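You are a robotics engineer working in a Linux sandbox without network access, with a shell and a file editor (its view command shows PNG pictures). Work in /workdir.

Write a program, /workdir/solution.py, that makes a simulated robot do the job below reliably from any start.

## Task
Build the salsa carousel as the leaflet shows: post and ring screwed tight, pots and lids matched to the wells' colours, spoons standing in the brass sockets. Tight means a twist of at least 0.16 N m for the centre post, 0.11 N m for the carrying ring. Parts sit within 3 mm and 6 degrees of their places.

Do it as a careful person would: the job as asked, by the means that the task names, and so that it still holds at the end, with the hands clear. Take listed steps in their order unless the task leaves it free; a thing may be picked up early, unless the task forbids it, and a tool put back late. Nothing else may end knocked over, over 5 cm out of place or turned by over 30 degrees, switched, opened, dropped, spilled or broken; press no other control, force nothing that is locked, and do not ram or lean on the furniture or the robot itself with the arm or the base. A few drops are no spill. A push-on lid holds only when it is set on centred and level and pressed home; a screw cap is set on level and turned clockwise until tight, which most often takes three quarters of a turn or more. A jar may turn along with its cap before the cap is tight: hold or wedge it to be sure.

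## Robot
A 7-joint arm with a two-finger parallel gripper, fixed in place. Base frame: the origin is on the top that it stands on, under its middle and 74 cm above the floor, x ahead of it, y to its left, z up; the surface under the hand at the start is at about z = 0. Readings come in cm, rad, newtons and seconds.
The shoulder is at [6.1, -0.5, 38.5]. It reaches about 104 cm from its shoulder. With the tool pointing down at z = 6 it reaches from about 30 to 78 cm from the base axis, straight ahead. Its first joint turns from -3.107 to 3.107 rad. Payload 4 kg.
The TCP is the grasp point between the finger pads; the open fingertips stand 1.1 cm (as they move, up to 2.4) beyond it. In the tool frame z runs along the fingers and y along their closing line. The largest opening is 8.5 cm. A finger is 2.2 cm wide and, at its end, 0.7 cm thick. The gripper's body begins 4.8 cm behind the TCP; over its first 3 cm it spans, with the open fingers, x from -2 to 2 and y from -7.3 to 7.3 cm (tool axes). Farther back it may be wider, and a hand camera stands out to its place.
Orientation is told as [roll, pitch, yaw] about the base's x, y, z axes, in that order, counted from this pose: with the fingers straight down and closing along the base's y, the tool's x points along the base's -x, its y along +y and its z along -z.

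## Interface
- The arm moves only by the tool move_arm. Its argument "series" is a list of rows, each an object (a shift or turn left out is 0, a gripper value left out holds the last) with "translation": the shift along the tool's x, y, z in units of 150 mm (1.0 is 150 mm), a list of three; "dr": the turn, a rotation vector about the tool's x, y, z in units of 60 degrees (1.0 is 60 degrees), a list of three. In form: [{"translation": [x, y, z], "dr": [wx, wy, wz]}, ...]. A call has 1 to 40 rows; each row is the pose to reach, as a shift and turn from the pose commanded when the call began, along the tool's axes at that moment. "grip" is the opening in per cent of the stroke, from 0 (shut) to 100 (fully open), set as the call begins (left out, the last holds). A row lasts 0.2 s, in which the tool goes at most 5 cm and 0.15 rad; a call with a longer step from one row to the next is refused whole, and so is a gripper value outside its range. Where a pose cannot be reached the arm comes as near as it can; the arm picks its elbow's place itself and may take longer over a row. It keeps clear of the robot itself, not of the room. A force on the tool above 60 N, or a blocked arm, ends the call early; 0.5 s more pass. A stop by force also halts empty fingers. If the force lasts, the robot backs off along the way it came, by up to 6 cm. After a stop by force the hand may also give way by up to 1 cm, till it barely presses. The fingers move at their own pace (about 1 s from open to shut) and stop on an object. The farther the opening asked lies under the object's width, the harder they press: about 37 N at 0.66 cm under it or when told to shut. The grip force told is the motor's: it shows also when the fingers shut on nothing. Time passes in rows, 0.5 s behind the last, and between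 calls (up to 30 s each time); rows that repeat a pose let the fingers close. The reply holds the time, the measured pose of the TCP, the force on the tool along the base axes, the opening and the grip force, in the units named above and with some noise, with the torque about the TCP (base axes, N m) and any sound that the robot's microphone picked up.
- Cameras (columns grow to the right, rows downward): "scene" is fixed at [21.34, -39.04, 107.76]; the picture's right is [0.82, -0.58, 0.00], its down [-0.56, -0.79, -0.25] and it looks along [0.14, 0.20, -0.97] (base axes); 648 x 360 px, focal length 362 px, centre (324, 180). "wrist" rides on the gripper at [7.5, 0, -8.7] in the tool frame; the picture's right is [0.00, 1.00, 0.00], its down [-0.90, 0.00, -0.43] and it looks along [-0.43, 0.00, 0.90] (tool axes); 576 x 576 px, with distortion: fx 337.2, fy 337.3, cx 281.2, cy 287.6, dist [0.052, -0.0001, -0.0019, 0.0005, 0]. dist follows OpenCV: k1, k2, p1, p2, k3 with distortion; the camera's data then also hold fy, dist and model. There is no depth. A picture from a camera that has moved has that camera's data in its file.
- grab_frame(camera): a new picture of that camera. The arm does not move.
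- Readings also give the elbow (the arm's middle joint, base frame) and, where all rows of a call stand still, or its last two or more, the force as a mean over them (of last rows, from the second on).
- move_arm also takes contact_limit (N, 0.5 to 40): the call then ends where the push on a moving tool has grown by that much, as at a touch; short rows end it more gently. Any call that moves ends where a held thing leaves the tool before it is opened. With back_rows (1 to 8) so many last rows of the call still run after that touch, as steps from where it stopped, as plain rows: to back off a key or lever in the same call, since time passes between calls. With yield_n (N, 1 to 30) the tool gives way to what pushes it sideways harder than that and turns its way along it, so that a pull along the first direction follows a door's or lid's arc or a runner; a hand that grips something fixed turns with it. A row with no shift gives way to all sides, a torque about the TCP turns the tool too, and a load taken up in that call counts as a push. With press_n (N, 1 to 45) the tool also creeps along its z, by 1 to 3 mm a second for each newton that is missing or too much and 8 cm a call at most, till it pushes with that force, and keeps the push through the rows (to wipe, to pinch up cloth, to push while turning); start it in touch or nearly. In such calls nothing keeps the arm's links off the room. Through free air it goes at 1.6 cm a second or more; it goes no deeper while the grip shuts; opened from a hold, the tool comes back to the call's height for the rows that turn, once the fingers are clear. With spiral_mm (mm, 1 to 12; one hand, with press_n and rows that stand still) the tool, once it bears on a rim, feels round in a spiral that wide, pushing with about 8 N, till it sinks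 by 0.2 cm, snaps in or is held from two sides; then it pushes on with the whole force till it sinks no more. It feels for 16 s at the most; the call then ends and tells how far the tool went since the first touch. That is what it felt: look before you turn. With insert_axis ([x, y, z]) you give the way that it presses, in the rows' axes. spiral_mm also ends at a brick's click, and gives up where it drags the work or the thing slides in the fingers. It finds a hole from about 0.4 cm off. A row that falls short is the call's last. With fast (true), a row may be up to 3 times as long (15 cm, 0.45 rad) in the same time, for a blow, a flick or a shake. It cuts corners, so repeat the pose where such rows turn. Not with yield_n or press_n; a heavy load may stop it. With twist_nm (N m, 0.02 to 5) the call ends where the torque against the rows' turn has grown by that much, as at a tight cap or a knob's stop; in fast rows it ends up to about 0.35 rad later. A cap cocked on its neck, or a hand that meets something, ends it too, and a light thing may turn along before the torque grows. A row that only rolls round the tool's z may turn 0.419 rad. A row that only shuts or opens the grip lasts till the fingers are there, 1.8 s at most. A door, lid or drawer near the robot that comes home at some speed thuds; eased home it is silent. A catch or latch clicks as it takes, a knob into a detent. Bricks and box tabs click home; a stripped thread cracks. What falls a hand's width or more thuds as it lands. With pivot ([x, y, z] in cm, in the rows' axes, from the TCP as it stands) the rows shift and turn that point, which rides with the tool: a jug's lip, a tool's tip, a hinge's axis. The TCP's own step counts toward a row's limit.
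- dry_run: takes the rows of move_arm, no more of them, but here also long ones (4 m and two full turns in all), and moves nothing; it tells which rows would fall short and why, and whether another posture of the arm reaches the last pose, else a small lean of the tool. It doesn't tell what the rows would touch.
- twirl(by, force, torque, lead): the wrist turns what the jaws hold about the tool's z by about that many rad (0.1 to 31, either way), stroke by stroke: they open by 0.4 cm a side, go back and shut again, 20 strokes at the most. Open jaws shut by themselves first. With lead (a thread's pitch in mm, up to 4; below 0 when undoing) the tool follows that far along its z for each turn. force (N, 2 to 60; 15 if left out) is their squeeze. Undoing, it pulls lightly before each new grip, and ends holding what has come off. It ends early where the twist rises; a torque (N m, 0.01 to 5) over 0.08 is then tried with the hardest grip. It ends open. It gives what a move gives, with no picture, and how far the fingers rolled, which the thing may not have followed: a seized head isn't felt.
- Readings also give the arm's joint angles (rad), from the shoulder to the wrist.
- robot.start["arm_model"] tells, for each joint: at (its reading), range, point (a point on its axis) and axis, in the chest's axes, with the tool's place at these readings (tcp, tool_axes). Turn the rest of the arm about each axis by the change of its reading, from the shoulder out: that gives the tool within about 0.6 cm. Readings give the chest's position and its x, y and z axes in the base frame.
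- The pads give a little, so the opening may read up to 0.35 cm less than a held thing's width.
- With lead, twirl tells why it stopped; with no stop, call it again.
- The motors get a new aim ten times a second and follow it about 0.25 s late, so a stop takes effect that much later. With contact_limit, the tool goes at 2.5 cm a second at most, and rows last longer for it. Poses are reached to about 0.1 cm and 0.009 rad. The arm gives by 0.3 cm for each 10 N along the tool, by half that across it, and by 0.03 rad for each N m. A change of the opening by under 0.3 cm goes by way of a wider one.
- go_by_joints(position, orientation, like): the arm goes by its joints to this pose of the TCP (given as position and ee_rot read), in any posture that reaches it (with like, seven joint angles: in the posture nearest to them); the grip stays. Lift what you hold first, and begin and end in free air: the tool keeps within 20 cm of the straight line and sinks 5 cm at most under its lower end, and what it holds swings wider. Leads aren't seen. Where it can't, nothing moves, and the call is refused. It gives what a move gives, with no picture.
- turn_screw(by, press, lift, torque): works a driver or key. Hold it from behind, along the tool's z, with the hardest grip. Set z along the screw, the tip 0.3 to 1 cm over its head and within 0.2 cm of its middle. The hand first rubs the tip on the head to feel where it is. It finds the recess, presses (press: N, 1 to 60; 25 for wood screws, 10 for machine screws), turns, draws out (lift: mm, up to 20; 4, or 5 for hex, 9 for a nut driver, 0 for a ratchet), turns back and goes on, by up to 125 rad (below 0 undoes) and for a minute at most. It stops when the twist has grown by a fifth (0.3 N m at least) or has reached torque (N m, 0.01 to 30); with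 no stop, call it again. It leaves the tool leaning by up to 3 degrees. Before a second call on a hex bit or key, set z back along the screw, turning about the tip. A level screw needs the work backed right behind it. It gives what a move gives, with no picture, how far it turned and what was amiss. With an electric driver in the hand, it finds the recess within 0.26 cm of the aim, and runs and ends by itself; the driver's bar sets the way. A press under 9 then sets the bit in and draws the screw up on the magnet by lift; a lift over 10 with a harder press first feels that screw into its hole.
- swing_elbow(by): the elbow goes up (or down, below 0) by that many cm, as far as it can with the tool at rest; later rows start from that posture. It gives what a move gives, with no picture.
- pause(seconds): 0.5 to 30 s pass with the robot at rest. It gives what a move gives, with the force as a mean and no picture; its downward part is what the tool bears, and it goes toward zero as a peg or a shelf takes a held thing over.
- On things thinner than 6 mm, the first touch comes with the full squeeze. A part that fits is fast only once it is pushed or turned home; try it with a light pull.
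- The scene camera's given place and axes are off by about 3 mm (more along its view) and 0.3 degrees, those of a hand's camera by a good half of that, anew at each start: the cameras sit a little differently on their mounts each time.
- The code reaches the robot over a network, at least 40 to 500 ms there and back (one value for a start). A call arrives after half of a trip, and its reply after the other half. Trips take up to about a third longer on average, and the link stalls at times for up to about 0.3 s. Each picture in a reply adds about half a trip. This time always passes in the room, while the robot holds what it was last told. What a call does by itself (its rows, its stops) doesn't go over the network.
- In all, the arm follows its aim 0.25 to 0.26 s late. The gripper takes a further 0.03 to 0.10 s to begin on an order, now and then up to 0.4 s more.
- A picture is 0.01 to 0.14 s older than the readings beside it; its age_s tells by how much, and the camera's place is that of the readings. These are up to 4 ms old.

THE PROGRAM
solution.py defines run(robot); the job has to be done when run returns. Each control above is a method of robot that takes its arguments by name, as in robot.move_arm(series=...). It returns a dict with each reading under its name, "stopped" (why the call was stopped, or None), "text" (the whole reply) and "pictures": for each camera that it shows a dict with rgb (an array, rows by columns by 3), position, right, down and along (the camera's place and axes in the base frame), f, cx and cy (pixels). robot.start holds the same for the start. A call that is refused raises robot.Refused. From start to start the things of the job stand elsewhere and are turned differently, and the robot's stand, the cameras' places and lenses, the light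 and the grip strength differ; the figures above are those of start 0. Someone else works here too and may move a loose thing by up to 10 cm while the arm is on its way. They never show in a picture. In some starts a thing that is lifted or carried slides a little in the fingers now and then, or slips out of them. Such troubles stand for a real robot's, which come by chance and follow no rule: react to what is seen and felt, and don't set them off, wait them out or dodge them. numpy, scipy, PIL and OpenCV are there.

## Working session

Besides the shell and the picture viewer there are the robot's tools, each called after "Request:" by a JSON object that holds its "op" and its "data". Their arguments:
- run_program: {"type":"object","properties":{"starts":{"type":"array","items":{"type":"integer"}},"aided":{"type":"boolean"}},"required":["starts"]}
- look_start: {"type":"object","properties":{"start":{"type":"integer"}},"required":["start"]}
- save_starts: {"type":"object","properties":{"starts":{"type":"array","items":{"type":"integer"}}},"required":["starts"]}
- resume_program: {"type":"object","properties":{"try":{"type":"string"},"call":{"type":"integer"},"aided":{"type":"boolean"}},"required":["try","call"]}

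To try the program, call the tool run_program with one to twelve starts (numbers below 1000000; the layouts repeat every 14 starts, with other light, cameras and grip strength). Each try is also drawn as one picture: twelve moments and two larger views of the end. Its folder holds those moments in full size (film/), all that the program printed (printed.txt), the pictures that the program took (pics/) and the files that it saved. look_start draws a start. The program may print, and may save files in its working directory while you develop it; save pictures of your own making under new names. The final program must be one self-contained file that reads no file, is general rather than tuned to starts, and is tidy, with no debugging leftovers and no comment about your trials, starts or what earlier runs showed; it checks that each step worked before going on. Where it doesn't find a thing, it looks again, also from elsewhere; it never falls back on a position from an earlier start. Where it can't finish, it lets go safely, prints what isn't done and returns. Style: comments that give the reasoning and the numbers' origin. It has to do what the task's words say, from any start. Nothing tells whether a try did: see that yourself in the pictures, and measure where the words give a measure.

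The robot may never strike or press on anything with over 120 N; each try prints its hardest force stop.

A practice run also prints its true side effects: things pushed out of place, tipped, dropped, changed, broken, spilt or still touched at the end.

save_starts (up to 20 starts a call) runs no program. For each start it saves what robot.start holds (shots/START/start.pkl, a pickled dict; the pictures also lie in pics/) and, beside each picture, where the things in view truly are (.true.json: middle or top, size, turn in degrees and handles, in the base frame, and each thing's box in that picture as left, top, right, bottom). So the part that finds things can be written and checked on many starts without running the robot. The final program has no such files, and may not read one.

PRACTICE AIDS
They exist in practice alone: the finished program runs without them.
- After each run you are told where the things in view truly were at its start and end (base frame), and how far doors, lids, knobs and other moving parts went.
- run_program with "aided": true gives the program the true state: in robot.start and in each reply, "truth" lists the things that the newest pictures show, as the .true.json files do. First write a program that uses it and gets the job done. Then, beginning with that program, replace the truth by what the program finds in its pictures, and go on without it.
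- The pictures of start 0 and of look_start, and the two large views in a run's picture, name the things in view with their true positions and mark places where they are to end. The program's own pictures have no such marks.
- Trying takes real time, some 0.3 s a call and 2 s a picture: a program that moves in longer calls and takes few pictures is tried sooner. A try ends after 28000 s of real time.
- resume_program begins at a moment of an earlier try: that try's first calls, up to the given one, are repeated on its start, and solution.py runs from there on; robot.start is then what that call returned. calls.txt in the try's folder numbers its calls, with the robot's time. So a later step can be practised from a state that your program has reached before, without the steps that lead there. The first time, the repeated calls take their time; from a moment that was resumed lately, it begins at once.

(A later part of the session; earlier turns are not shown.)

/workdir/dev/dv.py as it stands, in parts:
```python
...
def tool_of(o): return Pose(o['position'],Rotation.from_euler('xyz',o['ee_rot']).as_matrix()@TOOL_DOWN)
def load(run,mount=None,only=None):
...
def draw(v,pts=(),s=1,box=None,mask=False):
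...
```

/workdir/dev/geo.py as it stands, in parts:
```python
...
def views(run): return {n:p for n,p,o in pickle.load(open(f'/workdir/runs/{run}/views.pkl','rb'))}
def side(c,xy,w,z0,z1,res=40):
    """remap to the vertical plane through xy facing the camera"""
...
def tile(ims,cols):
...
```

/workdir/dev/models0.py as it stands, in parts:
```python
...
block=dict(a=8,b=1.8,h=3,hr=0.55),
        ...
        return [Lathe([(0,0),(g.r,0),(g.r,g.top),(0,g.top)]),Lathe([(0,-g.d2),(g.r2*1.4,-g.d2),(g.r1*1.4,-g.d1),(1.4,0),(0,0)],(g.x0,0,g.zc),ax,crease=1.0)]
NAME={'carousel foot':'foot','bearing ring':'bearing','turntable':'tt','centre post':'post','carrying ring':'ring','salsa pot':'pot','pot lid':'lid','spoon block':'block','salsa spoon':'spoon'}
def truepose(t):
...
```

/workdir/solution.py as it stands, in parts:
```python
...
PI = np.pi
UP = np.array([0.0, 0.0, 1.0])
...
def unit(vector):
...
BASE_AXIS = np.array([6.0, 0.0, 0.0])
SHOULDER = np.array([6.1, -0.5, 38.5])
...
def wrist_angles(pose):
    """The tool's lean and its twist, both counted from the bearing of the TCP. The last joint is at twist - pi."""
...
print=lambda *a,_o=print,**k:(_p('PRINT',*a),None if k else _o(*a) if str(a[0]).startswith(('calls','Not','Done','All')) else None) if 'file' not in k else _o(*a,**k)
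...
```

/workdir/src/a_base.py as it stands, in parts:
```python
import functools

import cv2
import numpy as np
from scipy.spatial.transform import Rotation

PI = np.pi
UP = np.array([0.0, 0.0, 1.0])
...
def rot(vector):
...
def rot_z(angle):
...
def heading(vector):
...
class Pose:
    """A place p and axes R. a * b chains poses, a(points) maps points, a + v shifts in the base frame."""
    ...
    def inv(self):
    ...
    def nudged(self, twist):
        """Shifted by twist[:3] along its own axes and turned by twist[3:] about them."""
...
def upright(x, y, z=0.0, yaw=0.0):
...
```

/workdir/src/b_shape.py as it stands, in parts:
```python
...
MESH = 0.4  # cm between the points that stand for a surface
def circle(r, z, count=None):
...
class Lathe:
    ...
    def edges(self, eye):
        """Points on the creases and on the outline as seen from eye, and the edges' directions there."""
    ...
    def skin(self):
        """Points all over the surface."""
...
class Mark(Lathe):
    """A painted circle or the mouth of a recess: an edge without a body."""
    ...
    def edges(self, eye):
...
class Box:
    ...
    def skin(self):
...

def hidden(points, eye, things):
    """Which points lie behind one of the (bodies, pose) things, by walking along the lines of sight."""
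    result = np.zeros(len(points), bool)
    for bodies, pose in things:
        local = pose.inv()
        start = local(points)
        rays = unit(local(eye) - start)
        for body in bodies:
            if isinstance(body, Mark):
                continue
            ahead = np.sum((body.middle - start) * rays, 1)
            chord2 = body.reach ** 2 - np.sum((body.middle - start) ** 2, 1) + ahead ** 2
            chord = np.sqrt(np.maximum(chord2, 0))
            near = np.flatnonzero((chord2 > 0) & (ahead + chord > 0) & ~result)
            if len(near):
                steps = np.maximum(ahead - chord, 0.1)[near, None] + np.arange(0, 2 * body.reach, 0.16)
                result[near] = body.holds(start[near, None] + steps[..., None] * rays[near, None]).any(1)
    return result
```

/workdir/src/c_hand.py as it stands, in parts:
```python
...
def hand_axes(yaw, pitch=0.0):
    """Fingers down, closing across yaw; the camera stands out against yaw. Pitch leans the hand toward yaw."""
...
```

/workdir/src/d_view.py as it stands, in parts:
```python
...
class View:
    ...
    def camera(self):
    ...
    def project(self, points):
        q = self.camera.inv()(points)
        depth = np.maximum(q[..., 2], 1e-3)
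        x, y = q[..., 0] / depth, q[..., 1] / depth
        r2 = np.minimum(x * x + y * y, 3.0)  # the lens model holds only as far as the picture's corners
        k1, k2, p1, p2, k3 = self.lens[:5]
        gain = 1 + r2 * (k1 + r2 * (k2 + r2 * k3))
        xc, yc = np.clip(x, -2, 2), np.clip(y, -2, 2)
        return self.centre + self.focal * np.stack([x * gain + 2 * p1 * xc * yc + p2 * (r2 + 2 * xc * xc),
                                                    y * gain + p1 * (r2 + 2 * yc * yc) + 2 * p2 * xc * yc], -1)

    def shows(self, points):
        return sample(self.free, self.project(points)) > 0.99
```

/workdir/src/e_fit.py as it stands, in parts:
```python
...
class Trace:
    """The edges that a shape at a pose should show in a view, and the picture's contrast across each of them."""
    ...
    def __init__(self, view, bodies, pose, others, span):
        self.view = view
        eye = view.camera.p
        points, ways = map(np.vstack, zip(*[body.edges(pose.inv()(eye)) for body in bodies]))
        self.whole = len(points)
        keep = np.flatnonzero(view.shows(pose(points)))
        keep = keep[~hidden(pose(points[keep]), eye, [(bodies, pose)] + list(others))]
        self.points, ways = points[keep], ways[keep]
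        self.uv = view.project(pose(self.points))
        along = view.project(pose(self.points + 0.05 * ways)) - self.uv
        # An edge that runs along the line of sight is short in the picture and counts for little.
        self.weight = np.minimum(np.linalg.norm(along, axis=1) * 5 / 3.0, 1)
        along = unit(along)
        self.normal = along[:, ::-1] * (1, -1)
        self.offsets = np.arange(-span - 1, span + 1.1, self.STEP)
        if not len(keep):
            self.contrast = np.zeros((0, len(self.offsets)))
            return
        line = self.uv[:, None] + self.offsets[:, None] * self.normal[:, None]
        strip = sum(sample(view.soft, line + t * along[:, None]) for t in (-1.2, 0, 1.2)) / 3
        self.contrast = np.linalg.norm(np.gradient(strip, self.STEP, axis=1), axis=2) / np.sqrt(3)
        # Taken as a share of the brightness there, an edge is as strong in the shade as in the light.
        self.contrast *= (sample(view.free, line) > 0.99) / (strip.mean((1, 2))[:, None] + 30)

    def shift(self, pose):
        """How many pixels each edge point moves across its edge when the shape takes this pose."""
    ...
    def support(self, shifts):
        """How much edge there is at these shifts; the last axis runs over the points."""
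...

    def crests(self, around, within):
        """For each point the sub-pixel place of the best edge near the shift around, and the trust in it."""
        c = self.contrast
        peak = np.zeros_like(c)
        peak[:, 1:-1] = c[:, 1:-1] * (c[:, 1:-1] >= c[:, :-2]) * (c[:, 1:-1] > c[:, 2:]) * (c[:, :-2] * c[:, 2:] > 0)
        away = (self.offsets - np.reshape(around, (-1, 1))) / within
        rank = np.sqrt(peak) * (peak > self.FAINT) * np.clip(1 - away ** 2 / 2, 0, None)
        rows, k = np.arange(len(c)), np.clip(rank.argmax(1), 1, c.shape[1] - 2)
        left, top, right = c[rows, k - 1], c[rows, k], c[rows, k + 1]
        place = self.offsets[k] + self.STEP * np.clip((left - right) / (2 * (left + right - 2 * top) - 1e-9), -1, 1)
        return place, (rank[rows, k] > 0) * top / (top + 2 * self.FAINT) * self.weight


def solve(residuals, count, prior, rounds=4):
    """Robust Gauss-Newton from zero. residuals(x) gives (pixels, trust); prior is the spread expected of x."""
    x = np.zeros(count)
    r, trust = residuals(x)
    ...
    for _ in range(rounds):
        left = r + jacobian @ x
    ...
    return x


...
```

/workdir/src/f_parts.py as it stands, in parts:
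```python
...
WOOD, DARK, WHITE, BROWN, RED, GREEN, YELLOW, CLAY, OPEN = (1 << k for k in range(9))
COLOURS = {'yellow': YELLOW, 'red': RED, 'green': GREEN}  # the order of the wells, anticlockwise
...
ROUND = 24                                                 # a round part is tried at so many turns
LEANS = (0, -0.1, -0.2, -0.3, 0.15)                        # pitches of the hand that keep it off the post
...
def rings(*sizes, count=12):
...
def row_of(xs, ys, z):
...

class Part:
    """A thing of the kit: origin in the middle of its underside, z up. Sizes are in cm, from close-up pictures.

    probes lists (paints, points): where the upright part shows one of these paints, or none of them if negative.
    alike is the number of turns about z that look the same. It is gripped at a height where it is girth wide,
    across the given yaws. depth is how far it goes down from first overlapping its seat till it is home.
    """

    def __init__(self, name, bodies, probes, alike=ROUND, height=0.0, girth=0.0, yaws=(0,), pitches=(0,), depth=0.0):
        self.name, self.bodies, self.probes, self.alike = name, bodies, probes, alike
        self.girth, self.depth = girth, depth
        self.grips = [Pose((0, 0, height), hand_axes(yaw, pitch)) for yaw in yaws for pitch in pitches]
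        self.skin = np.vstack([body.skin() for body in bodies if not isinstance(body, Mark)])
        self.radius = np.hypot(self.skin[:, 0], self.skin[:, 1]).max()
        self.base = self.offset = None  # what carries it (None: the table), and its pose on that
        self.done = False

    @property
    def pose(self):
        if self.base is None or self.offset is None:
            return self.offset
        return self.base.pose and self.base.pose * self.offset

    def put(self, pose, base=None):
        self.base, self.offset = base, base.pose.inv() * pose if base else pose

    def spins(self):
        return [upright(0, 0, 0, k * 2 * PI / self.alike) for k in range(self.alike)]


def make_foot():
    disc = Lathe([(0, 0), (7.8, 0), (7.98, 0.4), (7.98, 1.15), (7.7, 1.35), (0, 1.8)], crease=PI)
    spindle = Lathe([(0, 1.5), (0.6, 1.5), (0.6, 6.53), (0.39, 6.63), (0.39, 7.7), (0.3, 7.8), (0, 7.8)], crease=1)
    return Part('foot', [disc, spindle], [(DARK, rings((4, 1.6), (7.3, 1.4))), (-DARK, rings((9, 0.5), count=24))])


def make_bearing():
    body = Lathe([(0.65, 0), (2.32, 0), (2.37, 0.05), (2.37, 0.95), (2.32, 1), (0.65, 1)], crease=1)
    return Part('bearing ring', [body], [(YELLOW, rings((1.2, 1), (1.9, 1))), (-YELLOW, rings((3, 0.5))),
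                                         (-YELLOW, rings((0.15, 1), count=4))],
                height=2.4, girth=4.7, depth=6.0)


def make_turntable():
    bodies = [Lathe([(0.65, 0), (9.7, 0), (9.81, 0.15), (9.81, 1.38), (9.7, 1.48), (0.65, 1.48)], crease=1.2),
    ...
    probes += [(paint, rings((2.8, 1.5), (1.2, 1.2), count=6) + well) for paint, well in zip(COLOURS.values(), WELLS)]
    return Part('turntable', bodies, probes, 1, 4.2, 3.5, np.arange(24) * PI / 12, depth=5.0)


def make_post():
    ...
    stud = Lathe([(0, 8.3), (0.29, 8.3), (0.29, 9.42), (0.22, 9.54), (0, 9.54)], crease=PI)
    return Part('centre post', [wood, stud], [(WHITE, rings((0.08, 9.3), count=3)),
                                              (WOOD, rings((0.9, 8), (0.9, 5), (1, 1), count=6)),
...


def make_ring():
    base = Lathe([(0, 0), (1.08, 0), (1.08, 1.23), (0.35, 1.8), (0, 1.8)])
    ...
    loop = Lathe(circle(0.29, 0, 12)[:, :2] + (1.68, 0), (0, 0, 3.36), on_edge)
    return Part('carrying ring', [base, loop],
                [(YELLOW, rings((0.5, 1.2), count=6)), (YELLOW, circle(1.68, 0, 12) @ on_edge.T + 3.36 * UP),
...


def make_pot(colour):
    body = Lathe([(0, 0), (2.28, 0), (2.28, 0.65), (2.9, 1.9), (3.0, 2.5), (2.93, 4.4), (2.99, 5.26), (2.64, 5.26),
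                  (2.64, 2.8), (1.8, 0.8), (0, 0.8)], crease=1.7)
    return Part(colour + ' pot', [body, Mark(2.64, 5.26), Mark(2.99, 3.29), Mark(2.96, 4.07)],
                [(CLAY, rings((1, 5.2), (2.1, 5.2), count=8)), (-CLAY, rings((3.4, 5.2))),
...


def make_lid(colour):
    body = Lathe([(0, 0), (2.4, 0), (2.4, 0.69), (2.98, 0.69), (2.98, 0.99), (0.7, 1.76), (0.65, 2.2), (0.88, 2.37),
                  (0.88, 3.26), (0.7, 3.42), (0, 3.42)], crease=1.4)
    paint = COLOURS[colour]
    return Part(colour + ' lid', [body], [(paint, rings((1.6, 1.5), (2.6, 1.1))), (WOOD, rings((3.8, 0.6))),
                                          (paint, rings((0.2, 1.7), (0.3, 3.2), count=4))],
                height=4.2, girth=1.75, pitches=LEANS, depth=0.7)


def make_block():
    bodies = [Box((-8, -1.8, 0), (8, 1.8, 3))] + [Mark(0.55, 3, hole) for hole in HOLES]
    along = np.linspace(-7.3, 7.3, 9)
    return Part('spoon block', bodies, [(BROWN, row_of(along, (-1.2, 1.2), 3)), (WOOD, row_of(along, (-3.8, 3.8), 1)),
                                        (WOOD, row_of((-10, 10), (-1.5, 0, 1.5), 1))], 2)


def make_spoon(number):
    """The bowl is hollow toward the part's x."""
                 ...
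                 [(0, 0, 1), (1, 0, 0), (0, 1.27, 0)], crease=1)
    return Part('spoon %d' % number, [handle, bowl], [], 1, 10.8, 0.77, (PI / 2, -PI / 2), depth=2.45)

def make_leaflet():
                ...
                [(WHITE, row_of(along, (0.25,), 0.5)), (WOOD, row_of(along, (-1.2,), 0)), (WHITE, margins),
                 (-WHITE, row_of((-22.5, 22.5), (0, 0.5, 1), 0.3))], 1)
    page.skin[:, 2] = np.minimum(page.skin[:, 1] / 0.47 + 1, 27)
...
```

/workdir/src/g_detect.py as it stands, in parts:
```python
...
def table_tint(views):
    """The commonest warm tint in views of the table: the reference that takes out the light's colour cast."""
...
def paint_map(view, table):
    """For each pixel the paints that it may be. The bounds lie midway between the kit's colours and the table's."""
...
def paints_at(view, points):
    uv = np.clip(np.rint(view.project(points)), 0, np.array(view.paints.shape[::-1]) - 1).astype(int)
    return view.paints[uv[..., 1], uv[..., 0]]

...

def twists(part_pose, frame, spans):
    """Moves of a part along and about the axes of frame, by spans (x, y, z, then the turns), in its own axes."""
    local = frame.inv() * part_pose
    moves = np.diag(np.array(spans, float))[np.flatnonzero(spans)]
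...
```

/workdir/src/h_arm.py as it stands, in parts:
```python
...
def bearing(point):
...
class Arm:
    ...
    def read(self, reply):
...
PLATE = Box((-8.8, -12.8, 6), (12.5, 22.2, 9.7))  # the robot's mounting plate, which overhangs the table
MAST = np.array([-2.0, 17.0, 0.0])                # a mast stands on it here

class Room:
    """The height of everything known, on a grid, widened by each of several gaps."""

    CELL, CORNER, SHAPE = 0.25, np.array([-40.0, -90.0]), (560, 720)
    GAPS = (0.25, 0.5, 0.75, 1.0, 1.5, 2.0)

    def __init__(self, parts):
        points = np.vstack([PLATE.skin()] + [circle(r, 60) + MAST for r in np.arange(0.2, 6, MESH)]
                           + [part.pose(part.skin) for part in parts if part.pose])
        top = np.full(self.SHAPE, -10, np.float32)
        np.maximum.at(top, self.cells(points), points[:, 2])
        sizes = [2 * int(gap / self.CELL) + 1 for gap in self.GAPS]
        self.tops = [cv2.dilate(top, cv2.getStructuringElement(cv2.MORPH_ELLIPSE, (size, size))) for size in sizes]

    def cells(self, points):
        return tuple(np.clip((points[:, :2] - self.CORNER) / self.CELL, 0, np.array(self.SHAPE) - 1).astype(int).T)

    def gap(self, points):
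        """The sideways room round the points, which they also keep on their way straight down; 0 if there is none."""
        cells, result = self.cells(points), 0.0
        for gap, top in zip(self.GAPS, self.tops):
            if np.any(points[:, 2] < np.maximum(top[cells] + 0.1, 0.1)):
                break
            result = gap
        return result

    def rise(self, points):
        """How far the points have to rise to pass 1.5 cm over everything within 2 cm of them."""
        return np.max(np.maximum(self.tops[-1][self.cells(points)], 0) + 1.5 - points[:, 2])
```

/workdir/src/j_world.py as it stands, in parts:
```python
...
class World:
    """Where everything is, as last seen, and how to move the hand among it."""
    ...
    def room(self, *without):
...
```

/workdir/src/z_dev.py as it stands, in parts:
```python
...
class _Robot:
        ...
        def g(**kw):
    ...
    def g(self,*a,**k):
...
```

```bash
cd /workdir/dev; cat > q.py <<'E'
from dv import *
for run,st in (('016_start7',2),('015_start3',3)):
  V=pickle.load(open(f'/workdir/runs/{run}/views.pkl','rb'))
  for n,p,o in V[::st]+V[-1:]:
    t=tool_of(o); W=t((0,0,-30.95)); ax=unit(W-SHOULDER); e=np.array(o['elbow'])-SHOULDER; e-=ax*(e@ax); up=unit(UP-ax*ax[2])
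    sw=np.arctan2(np.cross(up,e)@ax,up@e); j=o['joint angles']
    print(n[:16].ljust(16),'r %.0f z %.0f'%(np.hypot(*(t.p-BASE_AXIS)[:2]),t.p[2]),'sw %.2f'%sw,'ez %.0f'%o['elbow'][2],'dj7 %.2f'%(j[6]+PI-wrist_angles(t)[1]),np.round(j,1))
E
python q.py; grep -n -i 'dry_run\|swing_elbow' -r /workdir/runs/0{03,04,05,06,07,08,09,10,11,12}_start0/solution.py | head -5
```

```text
4_survey_        r 42 z 34 sw 0.02 ez 80 dj7 -0.01 [ 1.4  0.1 -0.1  2.   0.   0.6 -0. ]
8_survey_        r 42 z 34 sw -0.05 ez 80 dj7 0.11 [ 1.   0.1  0.3  2.  -0.1  0.6  0.1]
13_survey_       r 32 z 26 sw -0.18 ez 79 dj7 0.27 [ 1.3  0.3  0.7  2.2 -0.2  0.8 -2. ]
20_survey_       r 33 z 22 sw 0.34 ez 77 dj7 -0.51 [ 0.3  0.5 -0.8  2.1  0.5  0.7  1.7]
29_take_bearingr r 43 z 2 sw 0.01 ez 63 dj7 0.01 [ 1.2  0.9  0.   1.9 -0.   0.3 -0.9]
49_take_turntabl r 32 z 11 sw 0.15 ez 72 dj7 -0.49 [ 1.5  0.6 -0.2  2.3  0.5  0.3 -0.5]
61_set_in_turnta r 34 z 13 sw 0.14 ez 73 dj7 -0.33 [ 0.7  0.6 -0.2  2.2  0.3  0.4 -0.2]
71_take_centrepo r 48 z 14 sw 0.11 ez 70 dj7 -0.11 [ 1.   0.7 -0.1  1.7  0.1  0.7 -0.7]
86_drop_centrepo r 55 z 24 sw -0.34 ez 69 dj7 0.29 [ 0.2  0.7  0.5  1.4 -0.4  1.1 -1.8]
90_drop_centrepo r 58 z 24 sw 0.19 ez 68 dj7 -0.12 [-0.1  0.8 -0.2  1.2  0.2  1.1  0.7]
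96_take_carrying r 52 z 11 sw 0.53 ez 63 dj7 -0.57 [ 0.5  1.  -0.6  1.6  0.7  0.8  1.7]
110_drop_carryin r 34 z 24 sw -0.12 ez 78 dj7 0.21 [ 1.2  0.3  0.4  2.1 -0.2  0.7 -1.9]
114_drop_carryin r 37 z 24 sw 0.19 ez 77 dj7 -0.23 [ 0.7  0.4 -0.4  2.   0.2  0.8  0.6]
121_take_spoon1  r 57 z 18 sw -0.11 ez 67 dj7 0.11 [ 0.9  0.8  0.2  1.4 -0.1  1.  -0.6]
128_take_spoon1  r 57 z 11 sw 0.49 ez 61 dj7 -0.43 [ 0.5  1.  -0.6  1.4  0.6  0.9  2. ]
143_drop_spoon1  r 46 z 24 sw -0.30 ez 73 dj7 0.34 [ 0.1  0.6  0.6  1.7 -0.4  0.9 -0.4]
147_drop_spoon1  r 42 z 24 sw 0.13 ez 76 dj7 -0.13 [-0.3  0.5 -0.2  1.8  0.1  0.8  2.1]
154_take_yellowl r 61 z 4 sw -0.17 ez 57 dj7 0.16 [ 0.7  1.1  0.2  1.2 -0.2  0.8  0.1]
167_drop_yellowl r 49 z 24 sw -0.67 ez 68 dj7 0.60 [ 0.8  0.8  1.   1.6 -0.7  1.1 -0.1]
171_drop_yellowl r 45 z 24 sw -0.12 ez 75 dj7 0.15 [ 0.4  0.5  0.2  1.7 -0.2  0.9  2.4]
178_take_yellowp r 41 z 5 sw -0.39 ez 64 dj7 0.89 [ 0.7  0.9  0.5  2.  -1.   0.5  0.8]
193_take_redlid  r 70 z 11 sw 1.49 ez 42 dj7 2.59 [ 0.1  1.5 -1.5  0.9 -1.6 -1.4  2.6]
204_take_redpot  r 49 z 5 sw 1.46 ez 39 dj7 2.11 [-0.4  1.6 -1.4  1.7 -1.6 -1.4  2.1]
220_drop_redpot  r 31 z 24 sw 0.90 ez 68 dj7 2.13 [-0.1  0.8 -1.5  2.2 -2.2 -1.1  0.9]
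225_drop_redpot  r 31 z 24 sw 1.77 ez 46 dj7 1.67 [ 0.2  1.4 -2.   2.2 -2.  -1.8  3. ]
4_survey_        r 42 z 34 sw 0.01 ez 80 dj7 0.00 [ 1.5  0.1 -0.   2.   0.   0.6  0. ]
10_survey_       r 42 z 34 sw -0.07 ez 80 dj7 0.12 [ 0.7  0.1  0.5  2.  -0.1  0.6  0.1]
20_survey_       r 33 z 22 sw 0.36 ez 76 dj7 -0.51 [ 0.2  0.5 -0.8  2.2  0.5  0.7  1.7]
35_set_in_bearin r 33 z 11 sw 0.07 ez 72 dj7 -0.18 [ 0.7  0.6 -0.1  2.2  0.2  0.3 -0.2]
48_take_turntabl r 32 z 4 sw 0.02 ez 67 dj7 -0.34 [ 1.6  0.8 -0.   2.3  0.3  0.  -0.5]
66_take_centrepo r 46 z 14 sw 0.14 ez 70 dj7 -0.18 [ 0.9  0.7 -0.2  1.8  0.2  0.7 -0.2]
154_let_go_centr r 33 z 20 sw 0.67 ez 71 dj7 -0.92 [ 0.   0.7 -1.1  2.2  0.9  0.9 -1.7]
169_set_in_carry r 33 z 21 sw 0.67 ez 72 dj7 -0.86 [ 0.   0.7 -1.2  2.1  0.8  0.9 -1.7]
287_take_yellowp r 41 z 5 sw 1.14 ez 48 dj7 -1.06 [-0.2  1.4 -1.2  1.9  1.4  1.1 -1.5]
306_take_redpot  r 51 z 12 sw 1.23 ez 48 dj7 -0.73 [-0.2  1.4 -1.3  1.4  1.1  1.5 -0.8]
325_let_go_redpo r 30 z 14 sw 1.33 ez 52 dj7 -1.69 [ 0.3  1.3 -1.5  2.4  1.4  1.5  0.2]
342_set_in_green r 32 z 10 sw 0.57 ez 67 dj7 -1.01 [-0.   0.9 -0.8  2.2  1.1  0.5 -2.4]
357_take_yellowl r 57 z 4 sw 0.96 ez 49 dj7 -0.72 [ 0.1  1.3 -1.   1.4  1.2  1.1 -1. ]
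376_take_redlid  r 62 z 11 sw 1.01 ez 49 dj7 -0.44 [ 0.   1.3 -1.1  0.9  1.   1.4 -0.6]
395_let_go_redli r 29 z 18 sw 1.16 ez 60 dj7 -1.45 [ 0.2  1.  -1.5  2.3  1.2  1.3  0.5]
411_set_in_green r 32 z 14 sw 0.36 ez 73 dj7 -0.81 [ 0.2  0.6 -0.6  2.2  0.8  0.5 -2.5]
425_take_spoon1  r 57 z 18 sw 1.27 ez 52 dj7 -0.75 [ 0.2  1.3 -1.4  1.3  1.2  1.5  1.5]
444_let_go_spoon r 36 z 21 sw 0.70 ez 70 dj7 -0.88 [ 0.3  0.7 -1.2  2.1  0.9  0.9 -1.4]
454_take_spoon2  r 61 z 11 sw 0.77 ez 55 dj7 -0.51 [ 0.3  1.2 -0.8  1.2  0.9  1.1 -1.3]
476_take_spoon3  r 65 z 18 sw 1.29 ez 49 dj7 -0.49 [ 0.3  1.3 -1.3  0.9  1.2  1.6  2. ]
491_set_in_spoon r 39 z 19 sw 1.08 ez 60 dj7 -1.07 [-0.1  1.  -1.4  2.   1.1  1.2 -0.2]
504_let_go_spoon r 39 z 22 sw 0.91 ez 65 dj7 -0.96 [-0.   0.9 -1.3  1.9  1.   1.2 -0.1]
```

```bash
cd /workdir; cp -r src dev/src_v1; python - <<'E'
import re
p='src/e_fit.py'; s=open(p).read()
a=s.index('def solve('); 
s=s[:a]+'''def solve(residuals, prior, scales):
    """Robust Gauss-Newton from zero. residuals(x) gives (pixels, trust); prior is the spread expected of x.

    In each round, residuals over that round's scale count for less.
    """
    x = np.zeros(len(prior))
    r, trust = residuals(x)
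    jacobian = np.array([(residuals(step)[0] - r) / 1e-4 for step in np.eye(len(x)) * 1e-4]).T
    for scale in scales:
        weight = trust / (1 + ((r + jacobian @ x) / scale) ** 2)
        x = -np.linalg.solve(jacobian.T * weight @ jacobian + np.diag(np.asarray(prior, float) ** -2.0),
                             jacobian.T * weight @ r)
    return x


def twists(pose, frame, spans):
    """Moves of a part along and about the axes of frame, by spans (x, y, z, then the turns), in its own axes."""
    local = frame.inv() * pose
    moves = np.diag(np.array(spans, float))[np.flatnonzero(spans)]
    return np.c_[(moves[:, :3] + np.cross(moves[:, 3:], local.p)) @ local.R, moves[:, 3:] @ local.R]


Fit = collections.namedtuple('Fit', 'pose support count')


def fit(views, bodies, pose, spans, frame=None, others=()):
    """Moves a shape onto the edges in the views, searching within spans along and about the axes of frame.

    The result tells what share of its visible edges the pictures bear out, and how many points those are.
    """
    free = twists(pose, frame or Pose(pose.p), spans)

    def traces(span):
        made = [Trace(view, bodies, pose, others, span) for view in views]
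        return [trace for trace in made if len(trace.points) > 3]

    def slopes(trace):
        return np.array([trace.shift(pose.nudged(1e-3 * twist)) * 1e3 for twist in free])

    # Coarse: score a spread of moves against the contrast profiles, twice, the second time more finely.
    spread = qmc.Halton(len(free), scramble=False).random(500 * len(free)) * 2 - 1
    spread[0] = 0
    nearest = min(np.linalg.norm(view.camera.p - pose(bodies[0].middle)) for view in views)
    for scale in 1.0, 0.3:
        seen = traces(min(40.0, 3 + scale * 450 / nearest * max(*spans[:3], 4 * max(spans[3:]))))
        if not seen:
            return Fit(pose, 0.0, 0)
        score = sum(trace.support(scale * spread @ slopes(trace)) for trace in seen)
        pose = pose.nudged(scale * spread[np.argmax(score * (1 - 0.03 * scale * np.sum(spread ** 2, 1)))] @ free)
    # Fine: least squares on the nearest crests.
    for within in 2.0, 1.2:
        seen = traces(3)
        if not seen:
            return Fit(pose, 0.0, 0)
        place, trust = map(np.concatenate, zip(*[trace.crests(within) for trace in seen]))

        def residuals(x):
            return np.concatenate([trace.shift(pose.nudged(x @ free)) for trace in seen]) - place, trust

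        x = solve(residuals, np.full(len(free), 0.5), [0.6] * 4)
        left = residuals(x)[0]
        pose = pose.nudged(x @ free)
    weight = np.concatenate([trace.weight for trace in seen])
    good = np.sum(weight * (trust > 0) * (np.abs(left) < 0.9))
    return Fit(pose, good / weight.sum(), good)


def calibrate(views, things):
    """Corrects the camera's mount, shared by the views, together with the places of the (bodies, pose) things."""
    mount, poses = views[0].mount, [pose for _, pose in things]
    slide = np.eye(6)[[0, 1, 5]]
    for slack in 0.9, 0.25:
        # Each view is first fitted by itself, so that the right edges are matched however far off the mount is.
        seen = []
        for (k, (bodies, _)), view in itertools.product(enumerate(things), views):
            others = things[:k] + things[k + 1:]
            alone = fit([view], bodies, poses[k], (slack, slack, 0, 0, 0, 0), others=others)
            if alone.support > 0.6 and alone.count > 20:
                seen.append((k, Trace(view, bodies, alone.pose, others, 4)))
        if not seen:
            break
        place, trust = map(np.concatenate, zip(*[trace.crests(1.5) for _, trace in seen]))
        before = mount.copy()

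        def placed(x):
            mount[:] = before + x[:6]
            return [pose.nudged(step @ slide) for pose, step in zip(poses, x[6:].reshape(-1, 3))]

        def residuals(x):
            moved = placed(x)
            return np.concatenate([trace.shift(moved[k]) for k, trace in seen]) - place, trust

        prior = [0.2] * 3 + [0.005] * 3 + [0.3, 0.3, 0.02] * len(things)
        poses = placed(solve(residuals, prior, np.geomspace(30, 0.6, 12)))
    return poses
'''
s=s.replace('''    def crests(self, around, within):
        """For each point the sub-pixel place of the best edge near the shift around, and the trust in it."""''','''    def crests(self, within):
        """For each point the sub-pixel place of the best edge within so many pixels, and the trust in it."""''')
s=s.replace('''        away = (self.offsets - np.reshape(around, (-1, 1))) / within
        rank = np.sqrt(peak) * (peak > self.FAINT) * np.clip(1 - away ** 2 / 2, 0, None)''','''        rank = np.sqrt(peak) * (peak > self.FAINT) * np.clip(1 - (self.offsets / within) ** 2 / 2, 0, None)''')
s=s.replace("        self.whole = len(points)\n","")
s=s.replace('''        points, ways = map(np.vstack, zip(*[body.edges(pose.inv()(eye)) for body in bodies]))
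''','''        points, ways = edges_of(bodies, pose.inv()(eye))
''')
open(p,'w').write(s)
p='src/b_shape.py'; s=open(p).read()
s=s.replace('''def hidden(''','''def edges_of(bodies, eye):
    return map(np.vstack, zip(*[body.edges(eye) for body in bodies]))


def hidden(''')
open(p,'w').write(s)
p='src/a_base.py'; s=open(p).read()
s=s.replace('import functools\n','import collections\nimport copy\nimport functools\nimport itertools\n').replace('import Rotation\n','import Rotation\nfrom scipy.stats import qmc\n')
open(p,'w').write(s)
p='src/g_detect.py'; s=open(p).read()
s=s[:s.index('\n\ndef twists')]
open(p,'w').write(s)
E
cat > dev/t7.py <<'E'
from dv import *
import time
from models0 import NAME,truepose
foot=make_foot()
for run in ['015_start%d'%k for k in (1,2,3,4)]+['016_start%d'%k for k in (5,6,7,8,9)]:
    mount=np.zeros(6); V=load(run,only=lambda n:'survey' in n); views=list(V.values())[:7]
    for v in views: v.mount=mount
    T={}
    for v in views:
        for t in v.truth:
            if t['name'] in NAME and 'spoon' not in NAME[t['name']]: T[tuple(t['centre'])]=t
    t0=time.time()
    tp=[truepose(t) for t in T.values()]
    P=dict(tp)['foot']; f=fit(views[:4],foot.bodies,P,(0.6,0.6,0,0,0,0))
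    poses=calibrate(views,[(foot.bodies,f.pose)]); e1=poses[0].p-P.p; m1=mount.copy()
    mk=dict(foot=make_foot,bearing=make_bearing,tt=make_turntable,post=make_post,ring=make_ring,pot=lambda:make_pot('red'),lid=lambda:make_lid('red'),block=make_block)
    things=[(mk[k]().bodies,p*upright(0,0,0,0)) for k,p in tp]
    poses=calibrate(views,things); e=np.array([a.p-b[1].p for a,b in zip(poses,things)])
    print(run,(f.pose.p-P.p)[:2].round(2),e1[:2].round(2),m1.round(3),mount.round(3),'mean',e.mean(0)[:2].round(2),'max',np.abs(e).max().round(2),'%.0fs'%(time.time()-t0))
E
cd dev; python t7.py
```

```text
015_start1 [-0.21  0.1 ] [ 0.03 -0.05] [ 0.135 -0.114 -0.072 -0.001  0.003 -0.002] [ 0.136 -0.077 -0.079  0.     0.002 -0.002] mean [-0.   -0.05] max 0.11 13s
015_start2 [0.11 0.12] [0.02 0.04] [-0.126  0.06   0.067 -0.002  0.003  0.003] [-0.113  0.079  0.064 -0.001  0.002  0.004] mean [0.01 0.01] max 0.09 14s
015_start3 [-0.05  0.08] [0.   0.01] [-0.088 -0.061 -0.068 -0.001  0.004  0.001] [-0.06  -0.029 -0.071  0.     0.003  0.001] mean [0.03 0.01] max 0.11 16s
015_start4 [ 0.15 -0.  ] [0.08 0.01] [-0.111 -0.032 -0.003 -0.002  0.001 -0.002] [-0.115  0.029 -0.008  0.001  0.001 -0.001] mean [0.09 0.02] max 0.15 14s
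016_start5 [-0.09 -0.16] [-0.01 -0.07] [ 0.012 -0.119  0.056  0.     0.     0.001] [ 0.003 -0.115  0.043  0.001  0.     0.001] mean [-0.01 -0.04] max 0.09 10s
016_start6 [-0.19  0.45] [0.01 0.08] [ 0.156  0.119  0.228 -0.001  0.006  0.005] [ 0.185  0.126  0.226 -0.001  0.005  0.005] mean [-0.03  0.05] max 0.13 16s
016_start7 [0.18 0.11] [ 0.03 -0.01] [-0.149  0.08   0.063 -0.003  0.003  0.002] [-0.093  0.123  0.045 -0.001  0.001  0.002] mean [0.01 0.04] max 0.1 15s
016_start8 [ 0.16 -0.12] [ 0.01 -0.01] [-0.139  0.019  0.079 -0.    -0.     0.002] [-0.138  0.035  0.085  0.001 -0.     0.002] mean [ 0.05 -0.  ] max 0.1 16s
016_start9 [-0.12  0.11] [-0.01  0.06] [-0.086  0.053 -0.191  0.003  0.005  0.001] [-0.023  0.05  -0.205  0.003  0.003  0.   ] mean [-0.04  0.05] max 0.15 12s
```

```bash
cd /workdir; python - <<'E'
p='src/f_parts.py'; s=open(p).read()
a=s.index('class Part:'); b=s.index('def make_foot')
s=s[:a]+'''class Part:
    """A thing of the kit: origin in the middle of its underside, z up. Sizes are in cm, from close-up pictures.

    probes: (paints, points) where the upright part shows one of these paints, or none of them if negative.
    paints: what it may look like from any side.     alike: how many turns about z look the same.
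    tilts: the tilts at which it may come to rest.    steady: the tilt from which it drops back upright.
    height, girth: where it is gripped from above, across one of the yaws, and how wide it is there.
    waist: the same two for a grip from the side.     depth: from first overlapping its seat till it is home.
    """

    def __init__(self, name, bodies, probes, paints, alike=ROUND, tilts=(0,), steady=0.0,
                 height=0.0, girth=0.0, yaws=(0,), pitches=(0,), waist=None, depth=0.0):
        self.name, self.bodies, self.probes, self.paints, self.alike = name, bodies, probes, paints, alike
        self.tilts, self.steady, self.girth, self.waist, self.depth = tilts, steady, girth, waist, depth
        self.grips = [Pose((0, 0, height), hand_axes(yaw, pitch)) for yaw in yaws for pitch in pitches]
        self.skin = np.vstack([body.skin() for body in bodies if not isinstance(body, Mark)])
        self.radius = np.hypot(self.skin[:, 0], self.skin[:, 1]).max()
        self.middle = self.skin[:, 2].max() / 2 * UP
        self.size = max(self.radius, self.middle[2])
        self.base = self.offset = None  # what carries it (None: nothing that moves), and its pose on that

    @property
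    def pose(self):
        if self.base is None or self.offset is None:
            return self.offset
        return self.base.pose and self.base.pose * self.offset

    def put(self, pose, base=None):
        self.base, self.offset = base, base.pose.inv() * pose if base else pose

    def rides_on(self, other):
        return isinstance(self.base, Part) and (self.base is other or self.base.rides_on(other))

    def spins(self):
        return [upright(0, 0, 0, k * 2 * PI / self.alike) for k in range(self.alike)]

    def attitudes(self):
        """The ways it may stand or lie, so closely spaced that its ends move by some 7 mm from one to the next."""
        step = 0.7 / self.size
        for tilt in self.tilts:
            if tilt < 0.5:
                ways = np.linspace(0, 2 * PI, int(2 * PI * np.sin(tilt) / step) + 1, False)
                spins = np.arange(0, 2 * PI / self.alike, 0.7 / self.radius if self.alike != ROUND else PI)
            else:
                ways = np.linspace(0, 2 * PI, int(2 * PI * abs(np.sin(tilt)) / step) + 1, False)
                spins = np.arange(0, 2 * PI / self.alike, PI / 2)
            for way, spin in itertools.product(ways, spins):
                yield rot_z(way) @ rot([0, tilt, 0]) @ rot_z(spin)


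'''+s[b:]
s=s.replace("""    return Part('foot', [disc, spindle], [(DARK, rings((4, 1.6), (7.3, 1.4))), (-DARK, rings((9, 0.5), count=24))])""",
"""    probes = [(DARK, rings((4, 1.6), (7.3, 1.4))), (-DARK, rings((9, 0.5), count=24))]
    return Part('foot', [disc, spindle], probes, DARK)""")
a=s.index("    return Part('bearing ring'"); b=s.index('def make_turntable')
s=s[:a]+"""    probes = [(YELLOW, rings((1.2, 1), (1.9, 1))), (-YELLOW, rings((3, 0.5))), (-YELLOW, rings((0.15, 1), count=4))]
    return Part('bearing ring', [body], probes, YELLOW, tilts=ANY_TILT[:7], steady=1.0,
                height=2.4, girth=4.7, waist=(0.5, 4.7), depth=6.0)


"""+s[b:]
s=s.replace("""    return Part('turntable', bodies, probes, 1, 4.2, 3.5, np.arange(24) * PI / 12, depth=5.0)""",
"""    return Part('turntable', bodies, probes, BROWN | RED | GREEN | YELLOW, alike=1, tilts=(0, 0.1, 0.2),
                height=4.2, girth=3.5, yaws=np.arange(24) * PI / 12, depth=5.0)""")
a=s.index("    return Part('centre post'"); b=s.index('def make_ring')
s=s[:a]+"""    probes = [(WHITE, rings((0.08, 9.3), count=3)), (WOOD, rings((0.9, 8), (0.9, 5), (1, 1), count=6)),
              (WOOD, rings((2.5, 0)))]
    return Part('centre post', [wood, stud], probes, WOOD, tilts=LONG_TILT, steady=0.12,
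                height=7.2, girth=2.8, waist=(6.3, 2.8), depth=0.8)


"""+s[b:]
a=s.index("    return Part('carrying ring'"); b=s.index('def make_pot')
s=s[:a]+"""    probes = [(YELLOW, rings((0.5, 1.2), count=6)), (YELLOW, circle(1.68, 0, 12) @ on_edge.T + 3.36 * UP),
              (WOOD, rings((2.0, 0), (2.8, 0)))]
    return Part('carrying ring', [base, loop], probes, YELLOW, alike=2, tilts=ANY_TILT[:10], steady=0.25,
                height=4.2, girth=0.6, waist=(3.36, 3.9), depth=0.65)


"""+s[b:]
a=s.index("    return Part(colour + ' pot'"); b=s.index('def make_lid')
s=s[:a]+"""    paint = COLOURS[colour]
    probes = [(CLAY, rings((1, 5.2), (2.1, 5.2), count=8)), (-CLAY, rings((3.4, 5.2))),
              (paint, rings((2.87, 5.2), count=24))]
    return Part(colour + ' pot', [body, Mark(2.64, 5.26), Mark(2.99, 3.29), Mark(2.96, 4.07)], probes, paint | CLAY,
                tilts=ANY_TILT, steady=0.4, height=4.6, girth=5.9, pitches=LEANS, waist=(3.2, 5.9), depth=0.7)


"""+s[b:]
a=s.index("    return Part(colour + ' lid'"); b=s.index('def make_block')
s=s[:a]+"""    probes = [(paint, rings((1.6, 1.5), (2.6, 1.1))), (WOOD, rings((3.8, 0.6))),
              (paint, rings((0.2, 1.7), (0.3, 3.2), count=4))]
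    return Part(colour + ' lid', [body], probes, paint, tilts=ANY_TILT, steady=0.9,
                height=4.2, girth=1.75, pitches=LEANS, waist=(0.85, 5.9), depth=0.7)


"""+s[b:]
a=s.index("    return Part('spoon block'"); b=s.index('def make_spoon')
s=s[:a]+"""    probes = [(BROWN, row_of(along, (-1.2, 1.2), 3)), (WOOD, row_of(along, (-3.8, 3.8), 1)),
              (WOOD, row_of((-10, 10), (-1.5, 0, 1.5), 1))]
    return Part('spoon block', bodies, probes, BROWN, alike=2)


"""+s[b:]
s=s.replace("""    return Part('spoon %d' % number, [handle, bowl], [], 1, 10.8, 0.77, (PI / 2, -PI / 2), depth=2.45)""",
"""    return Part('spoon %d' % number, [handle, bowl], [], WOOD, alike=1, tilts=LONG_TILT, steady=0.1,
                height=10.8, girth=0.77, yaws=(PI / 2, -PI / 2), waist=(6.0, 1.0), depth=2.45)""")
s=s.replace("(-22.5, 22.5), (0, 0.5, 1), 0.3))], 1)","(-22.5, 22.5), (0, 0.5, 1), 0.3))], WHITE, alike=1)")
s=s.replace("HOLES =","""ANY_TILT = np.linspace(0, PI, 13)
LONG_TILT = np.r_[0, PI / 2 + 0.15 * np.arange(-6, 6)]     # a long thin thing stands, lies or leans low
HOLES =""")
open(p,'w').write(s)

p='src/g_detect.py'; s=open(p).read()
s+='''

# ---------------------------------------------------------------- finding a thing however it lies

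WAYS = 8  # directions of edges that are told apart


def edge_maps(view, known):
    """For each direction, how clear an edge runs near each pixel. The known (bodies, pose) things' are left out."""
    dx, dy = (cv2.Sobel(view.soft, -1, *order, scale=1 / 8) / (view.soft.mean(2, keepdims=True) + 30)
              for order in ((1, 0), (0, 1)))
    xx, xy, yy = (dx * dx).mean(2), (dx * dy).mean(2), (dy * dy).mean(2)
    clear = view.free / (xx + yy + (2.5 * Trace.FAINT) ** 2)
    for k, (bodies, pose) in enumerate(known):
        for u, v in np.int32(Trace(view, bodies, pose, known[:k] + known[k + 1:], 0).uv + 0.5):
            cv2.circle(clear, (int(u), int(v)), 2, 0, -1)
    maps = []
    for angle in np.arange(WAYS) * 2 * PI / WAYS:
        along = np.clip(((yy - xx) * np.cos(angle) - 2 * xy * np.sin(angle)) * clear, 0, None) ** 2
        maps.append(cv2.GaussianBlur(cv2.dilate(np.float32(along), np.ones((5, 5), np.uint8)), (0, 0), 1.5))
    return np.array(maps)


def thinned(points, count):
    return points[np.linspace(0, len(points) - 1, min(count, len(points))).astype(int)]


def paint_share(views, part, middles, axes):
    """How much of the part would show its own paints, with its middle at each of the places."""
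    spots = middles[:, None] + (thinned(part.skin, 14) - part.middle) @ axes.T * 0.8
    paints = np.array([paints_at(view, spots) for view in views])
    return np.sum(paints & part.paints > 0, (0, 2)) / np.maximum(np.sum(paints > 0, (0, 2)), 20)


def outline_share(views, maps, part, middles, axes):
    """How much of the part's outline the pictures would show, with its middle at each of the places."""
    total, seen, centre = 0, 0, middles.mean(0)
    for view, edge_map in zip(views, maps):
        eye = (view.camera.p - centre) @ axes + part.middle
        points, ways = (thinned(array, 70) for array in edges_of(part.bodies, eye))
        keep = ~hidden(points, eye, [(part.bodies, Pose())])
        points, ways = (points[keep] - part.middle) @ axes.T, ways[keep] @ axes.T
        runs = view.project(centre + points + 0.1 * ways) - view.project(centre + points)
        way = np.rint(heading(runs.T) * WAYS / PI).astype(int) % WAYS
        u, v = view.pixels(middles[:, None] + points)
        total, seen = total + edge_map[way, v, u].sum(1), seen + view.free[v, u].sum(1)
    return total / np.maximum(seen, 0.6 * len(views) * len(points))


def rummage(views, part, known, resting, attitudes):
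    """Tries the part at every attitude and at every place that resting(axes) gives for its middle."""
    maps, rough = [edge_maps(view, known) for view in views], []
    for axes in attitudes:
        middles = resting(axes)
        share = paint_share(views, part, middles, axes)
        middles, share = middles[share > 0.35], np.minimum(share[share > 0.35], 0.7)
        if len(middles):
            score = outline_share(views, maps, part, middles, axes) * share
            rough += [(score[k], Pose(middles[k], axes) * Pose(-part.middle)) for k in np.argsort(-score)[:4]]
    picks = []
    for _, pose in sorted(rough, key=lambda option: -option[0])[:400]:
        apart = [np.linalg.norm(pose(part.skin[::40]) - other(part.skin[::40]), axis=1).mean() for other in picks]
        if min(apart, default=9) > 1.0 and len(picks) < 20:
            picks.append(pose)
    return picks
'''
s=s.replace('''    uv = np.clip(np.rint(view.project(points)), 0, np.array(view.paints.shape[::-1]) - 1).astype(int)
    return view.paints[uv[..., 1], uv[..., 0]]''','''    u, v = view.pixels(points)
    return view.paints[v, u]''')
open(p,'w').write(s)
p='src/d_view.py'; s=open(p).read()
s=s.replace('''        q = self.camera.inv()(points)
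''','''        q = self.camera.inv()(points)
''')
s=s.replace('''    def shows(self''','''    def pixels(self, points):
        """The columns and rows of the points; those outside the picture fall on its border, which is not free."""
        uv = np.clip(self.project(points) + 0.5, 0, np.array(self.free.shape[::-1]) - 1).astype(int)
        return uv[..., 0], uv[..., 1]

    def from_hand(self):
        """The same view in the tool's axes."""
        view = copy.copy(self)
        view.given = self.tool.inv() * self.given
        return view

    def shows(self''')
open(p,'w').write(s)
p='src/h_arm.py'; s=open(p).read()
a=s.index('class Room:')
s=s[:a]+'''class Room:
    """The height of everything known, on a grid, as it is and widened by each of several gaps."""

    CELL, CORNER, SHAPE = 0.25, np.array([-40.0, -90.0]), (560, 720)
    GAPS = (0.25, 0.5, 0.75, 1.0, 1.5, 2.0)

    def __init__(self, parts):
        points = np.vstack([PLATE.skin()] + [circle(r, 60) + MAST for r in np.arange(0.2, 6, MESH)]
                           + [part.pose(part.skin) for part in parts if part.pose])
        top = np.zeros(self.SHAPE, np.float32)
        np.maximum.at(top, self.cells(points), points[:, 2])
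        self.tops = [cv2.dilate(top, self.disc(gap)) for gap in self.GAPS]
        self.ground = cv2.erode(self.tops[0], self.disc(0.5))  # what bears a thing: the heights, a little narrowed

    def disc(self, radius):
        return cv2.getStructuringElement(cv2.MORPH_ELLIPSE, (2 * int(radius / self.CELL) + 1,) * 2)

    def cells(self, points):
        index = np.clip((points[..., :2] - self.CORNER) / self.CELL, 0, np.array(self.SHAPE) - 1).astype(int)
        return index[..., 0], index[..., 1]

    def gap(self, points):
        """The sideways room round the points, which they also keep on their way straight down; 0 if there is none."""
        cells, result = self.cells(points), 0.0
        for gap, top in zip(self.GAPS, self.tops):
            if np.any(points[:, 2] < top[cells] + 0.1):
                break
            result = gap
        return result

    def rise(self, points, wide=True):
        """How far the points have to rise to clear everything within 2 cm of them, or else right under them."""
        return np.max(self.tops[-1 if wide else 0][self.cells(points)] - points[:, 2])

    def resting(self, part, places, axes):
        """Where the part's middle is if it rests at the places: on the table, or on top of what stands there."""
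        points = (part.skin - part.middle) @ axes.T
        points = np.vstack([points[points[:, 2].argmin()], thinned(points[points[:, 2] < 0.2], 40)])
        table = -points[0, 2]
        heights = np.max(self.ground[self.cells(places[:, None] + points)] - points[:, 2], 1)
        raised = (heights > table + 0.3) & (heights < table + 12)
        return np.vstack([(places + table * UP)[self.ground[self.cells(places)] == 0],
                          (places + np.outer(heights, UP))[raised]])
'''
open(p,'w').write(s)
E
cat > dev/t8.py <<'E'
from dv import *
import time,re
from models0 import NAME,truepose
class R: start=pickle.load(open('/workdir/shots/0/start.pkl','rb'))
def grid(c,span,step):
    t=np.arange(-span,span+.01,step); g=np.stack(np.meshgrid(t,t,[0.]),-1).reshape(-1,3); return g[np.linalg.norm(g,axis=1)<span]+c
ims=[]
for r in sys.argv[1:]:
    run=f'016_start{r}'; W=World(R); V=load(run); log=open(f'/workdir/runs/{run}/log.txt').read()
    T=table_tint(list(V.values())[:4])
    for v in V.values(): v.paints=paint_map(v,T)
    P=pickle.load(open(f'/workdir/runs/{run}/poses.pkl','rb'))
    sv=[v for n,v in V.items() if 'survey' in n]
    for p in W.on_table:
        m=re.search(r'find %s True.*?\[([-\d.]+),([-\d.]+)'%p.name,log); xy=np.array([float(m[1]),float(m[2])])
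        if p is W.leaflet: p.put(Pose(*P['leaflet'])); continue
        t=min((t for v in sv for t in v.truth if t['name'] in NAME and t['name']!='salsa spoon'),key=lambda t:np.linalg.norm(t['centre'][:2]-xy)); p.put(truepose(t)[1])
    for s,h in zip(W.spoons,HOLES): s.put(W.block.pose*upright(*h[:2],0.6,PI/2),W.block)
    W.bearing.put(W.foot.pose*upright(0,0,1.8))
    names=[n for n in V if 'drop' in n]; drops=re.findall(r'DROP (.*?) \[.*?\] \[([-\d.]+),([-\d.]+)',log)
    for k,(name,x,y) in enumerate(drops):
        views=[V[n] for n in names[4*k:4*k+4]]; part=[p for p in W.parts if p.name==name][0]; part.put(None); c=np.array([float(x),float(y),0])
        if len(views)<3: continue
        tt=[t for v in V.values() for t in v.truth if t['name']=='turntable' and int(v.name.split('_')[0])<=int(views[-1].name.split('_')[0])][-1]; W.turntable.put(truepose(tt)[1])
        t0=time.time(); room=W.room(); known=W.others(part); places=grid(c,13,0.35)
        picks=rummage(views,part,known,lambda axes:room.resting(part,places,axes),part.attitudes()); t1=time.time()
        res=[]
        for i,p in enumerate(picks):
            a=0.5/part.size
            f=fit(views,part.bodies,p,(0.4,0.4,0.5,a,a,0 if part.alike==ROUND else 0.3),p*Pose(part.middle),known); res.append((f.support*min(paint_share(views,part,f.pose(part.middle)[None],f.pose.R)[0],0.7)/0.7,f,i))
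        res.sort(key=lambda o:-o[0])
        key={'pot':'salsa pot','lid':'pot lid'}.get(name[-3:],'salsa spoon' if 'spoon' in name else name)
        tr=[t for v in views for t in v.truth if t['name']==key]
        if not res: print(r,name,'none'); continue
        s,f,i=res[0]; mid=f.pose(part.middle if 'spoon' not in name else (0,0,5.4)); t=min(tr,key=lambda t:np.linalg.norm(t['centre']-mid)) if tr else dict(centre=0,tilt=-1)
        sec=[round(o[0],2) for o in res if np.linalg.norm(o[1].pose(part.middle)-mid)>1.5][:1]
        print(r,name,'score %.2f sup %.2f n %d rank %d'%(s,f.support,f.count,i),'2nd',sec,'at',mid.round(1),'err',(mid-t['centre']).round(2),'tilt %.0f/%d'%(np.degrees(f.pose.tilt),t['tilt']),'%.0f+%.0fs'%(t1-t0,time.time()-t1),flush=True)
        if s>0.5: part.put(f.pose)
        v=views[1]; tr=Trace(v,part.bodies,f.pose,known,1); u=np.int32(v.project(mid)).clip(90,486); ims.append(draw(v,[(tr.uv,(255,0,255))],2,(u[0]-90,u[1]-90,u[0]+90,u[1]+90)))
cv2.imwrite(f'z{sys.argv[1]}.png',tile(ims,5))
E
cd dev; export OMP_NUM_THREADS=1; (timeout 570 python t8.py 5 7 > o0.txt 2>&1 &) ; timeout 570 python t8.py 8 9 > o1.txt 2>&1; cat o0.txt o1.txt
```

```text
5 centre post score 0.92 sup 0.92 n 364 rank 0 2nd [np.float64(0.45)] at [44.6 -5.   1.5] err [-0.04 -0.02  0.02] tilt 91/91 208+6s
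8 centre post score 0.94 sup 0.94 n 392 rank 0 2nd [np.float64(0.52)] at [35.4 27.1  5.6] err [-0.02  0.03  0.12] tilt 85/85 199+8s
8 carrying ring score 0.85 sup 0.85 n 304 rank 0 2nd [] at [51.3  7.3  2.6] err [-0.01 -0.03 -0.09] tilt 0/0 40+6s
```

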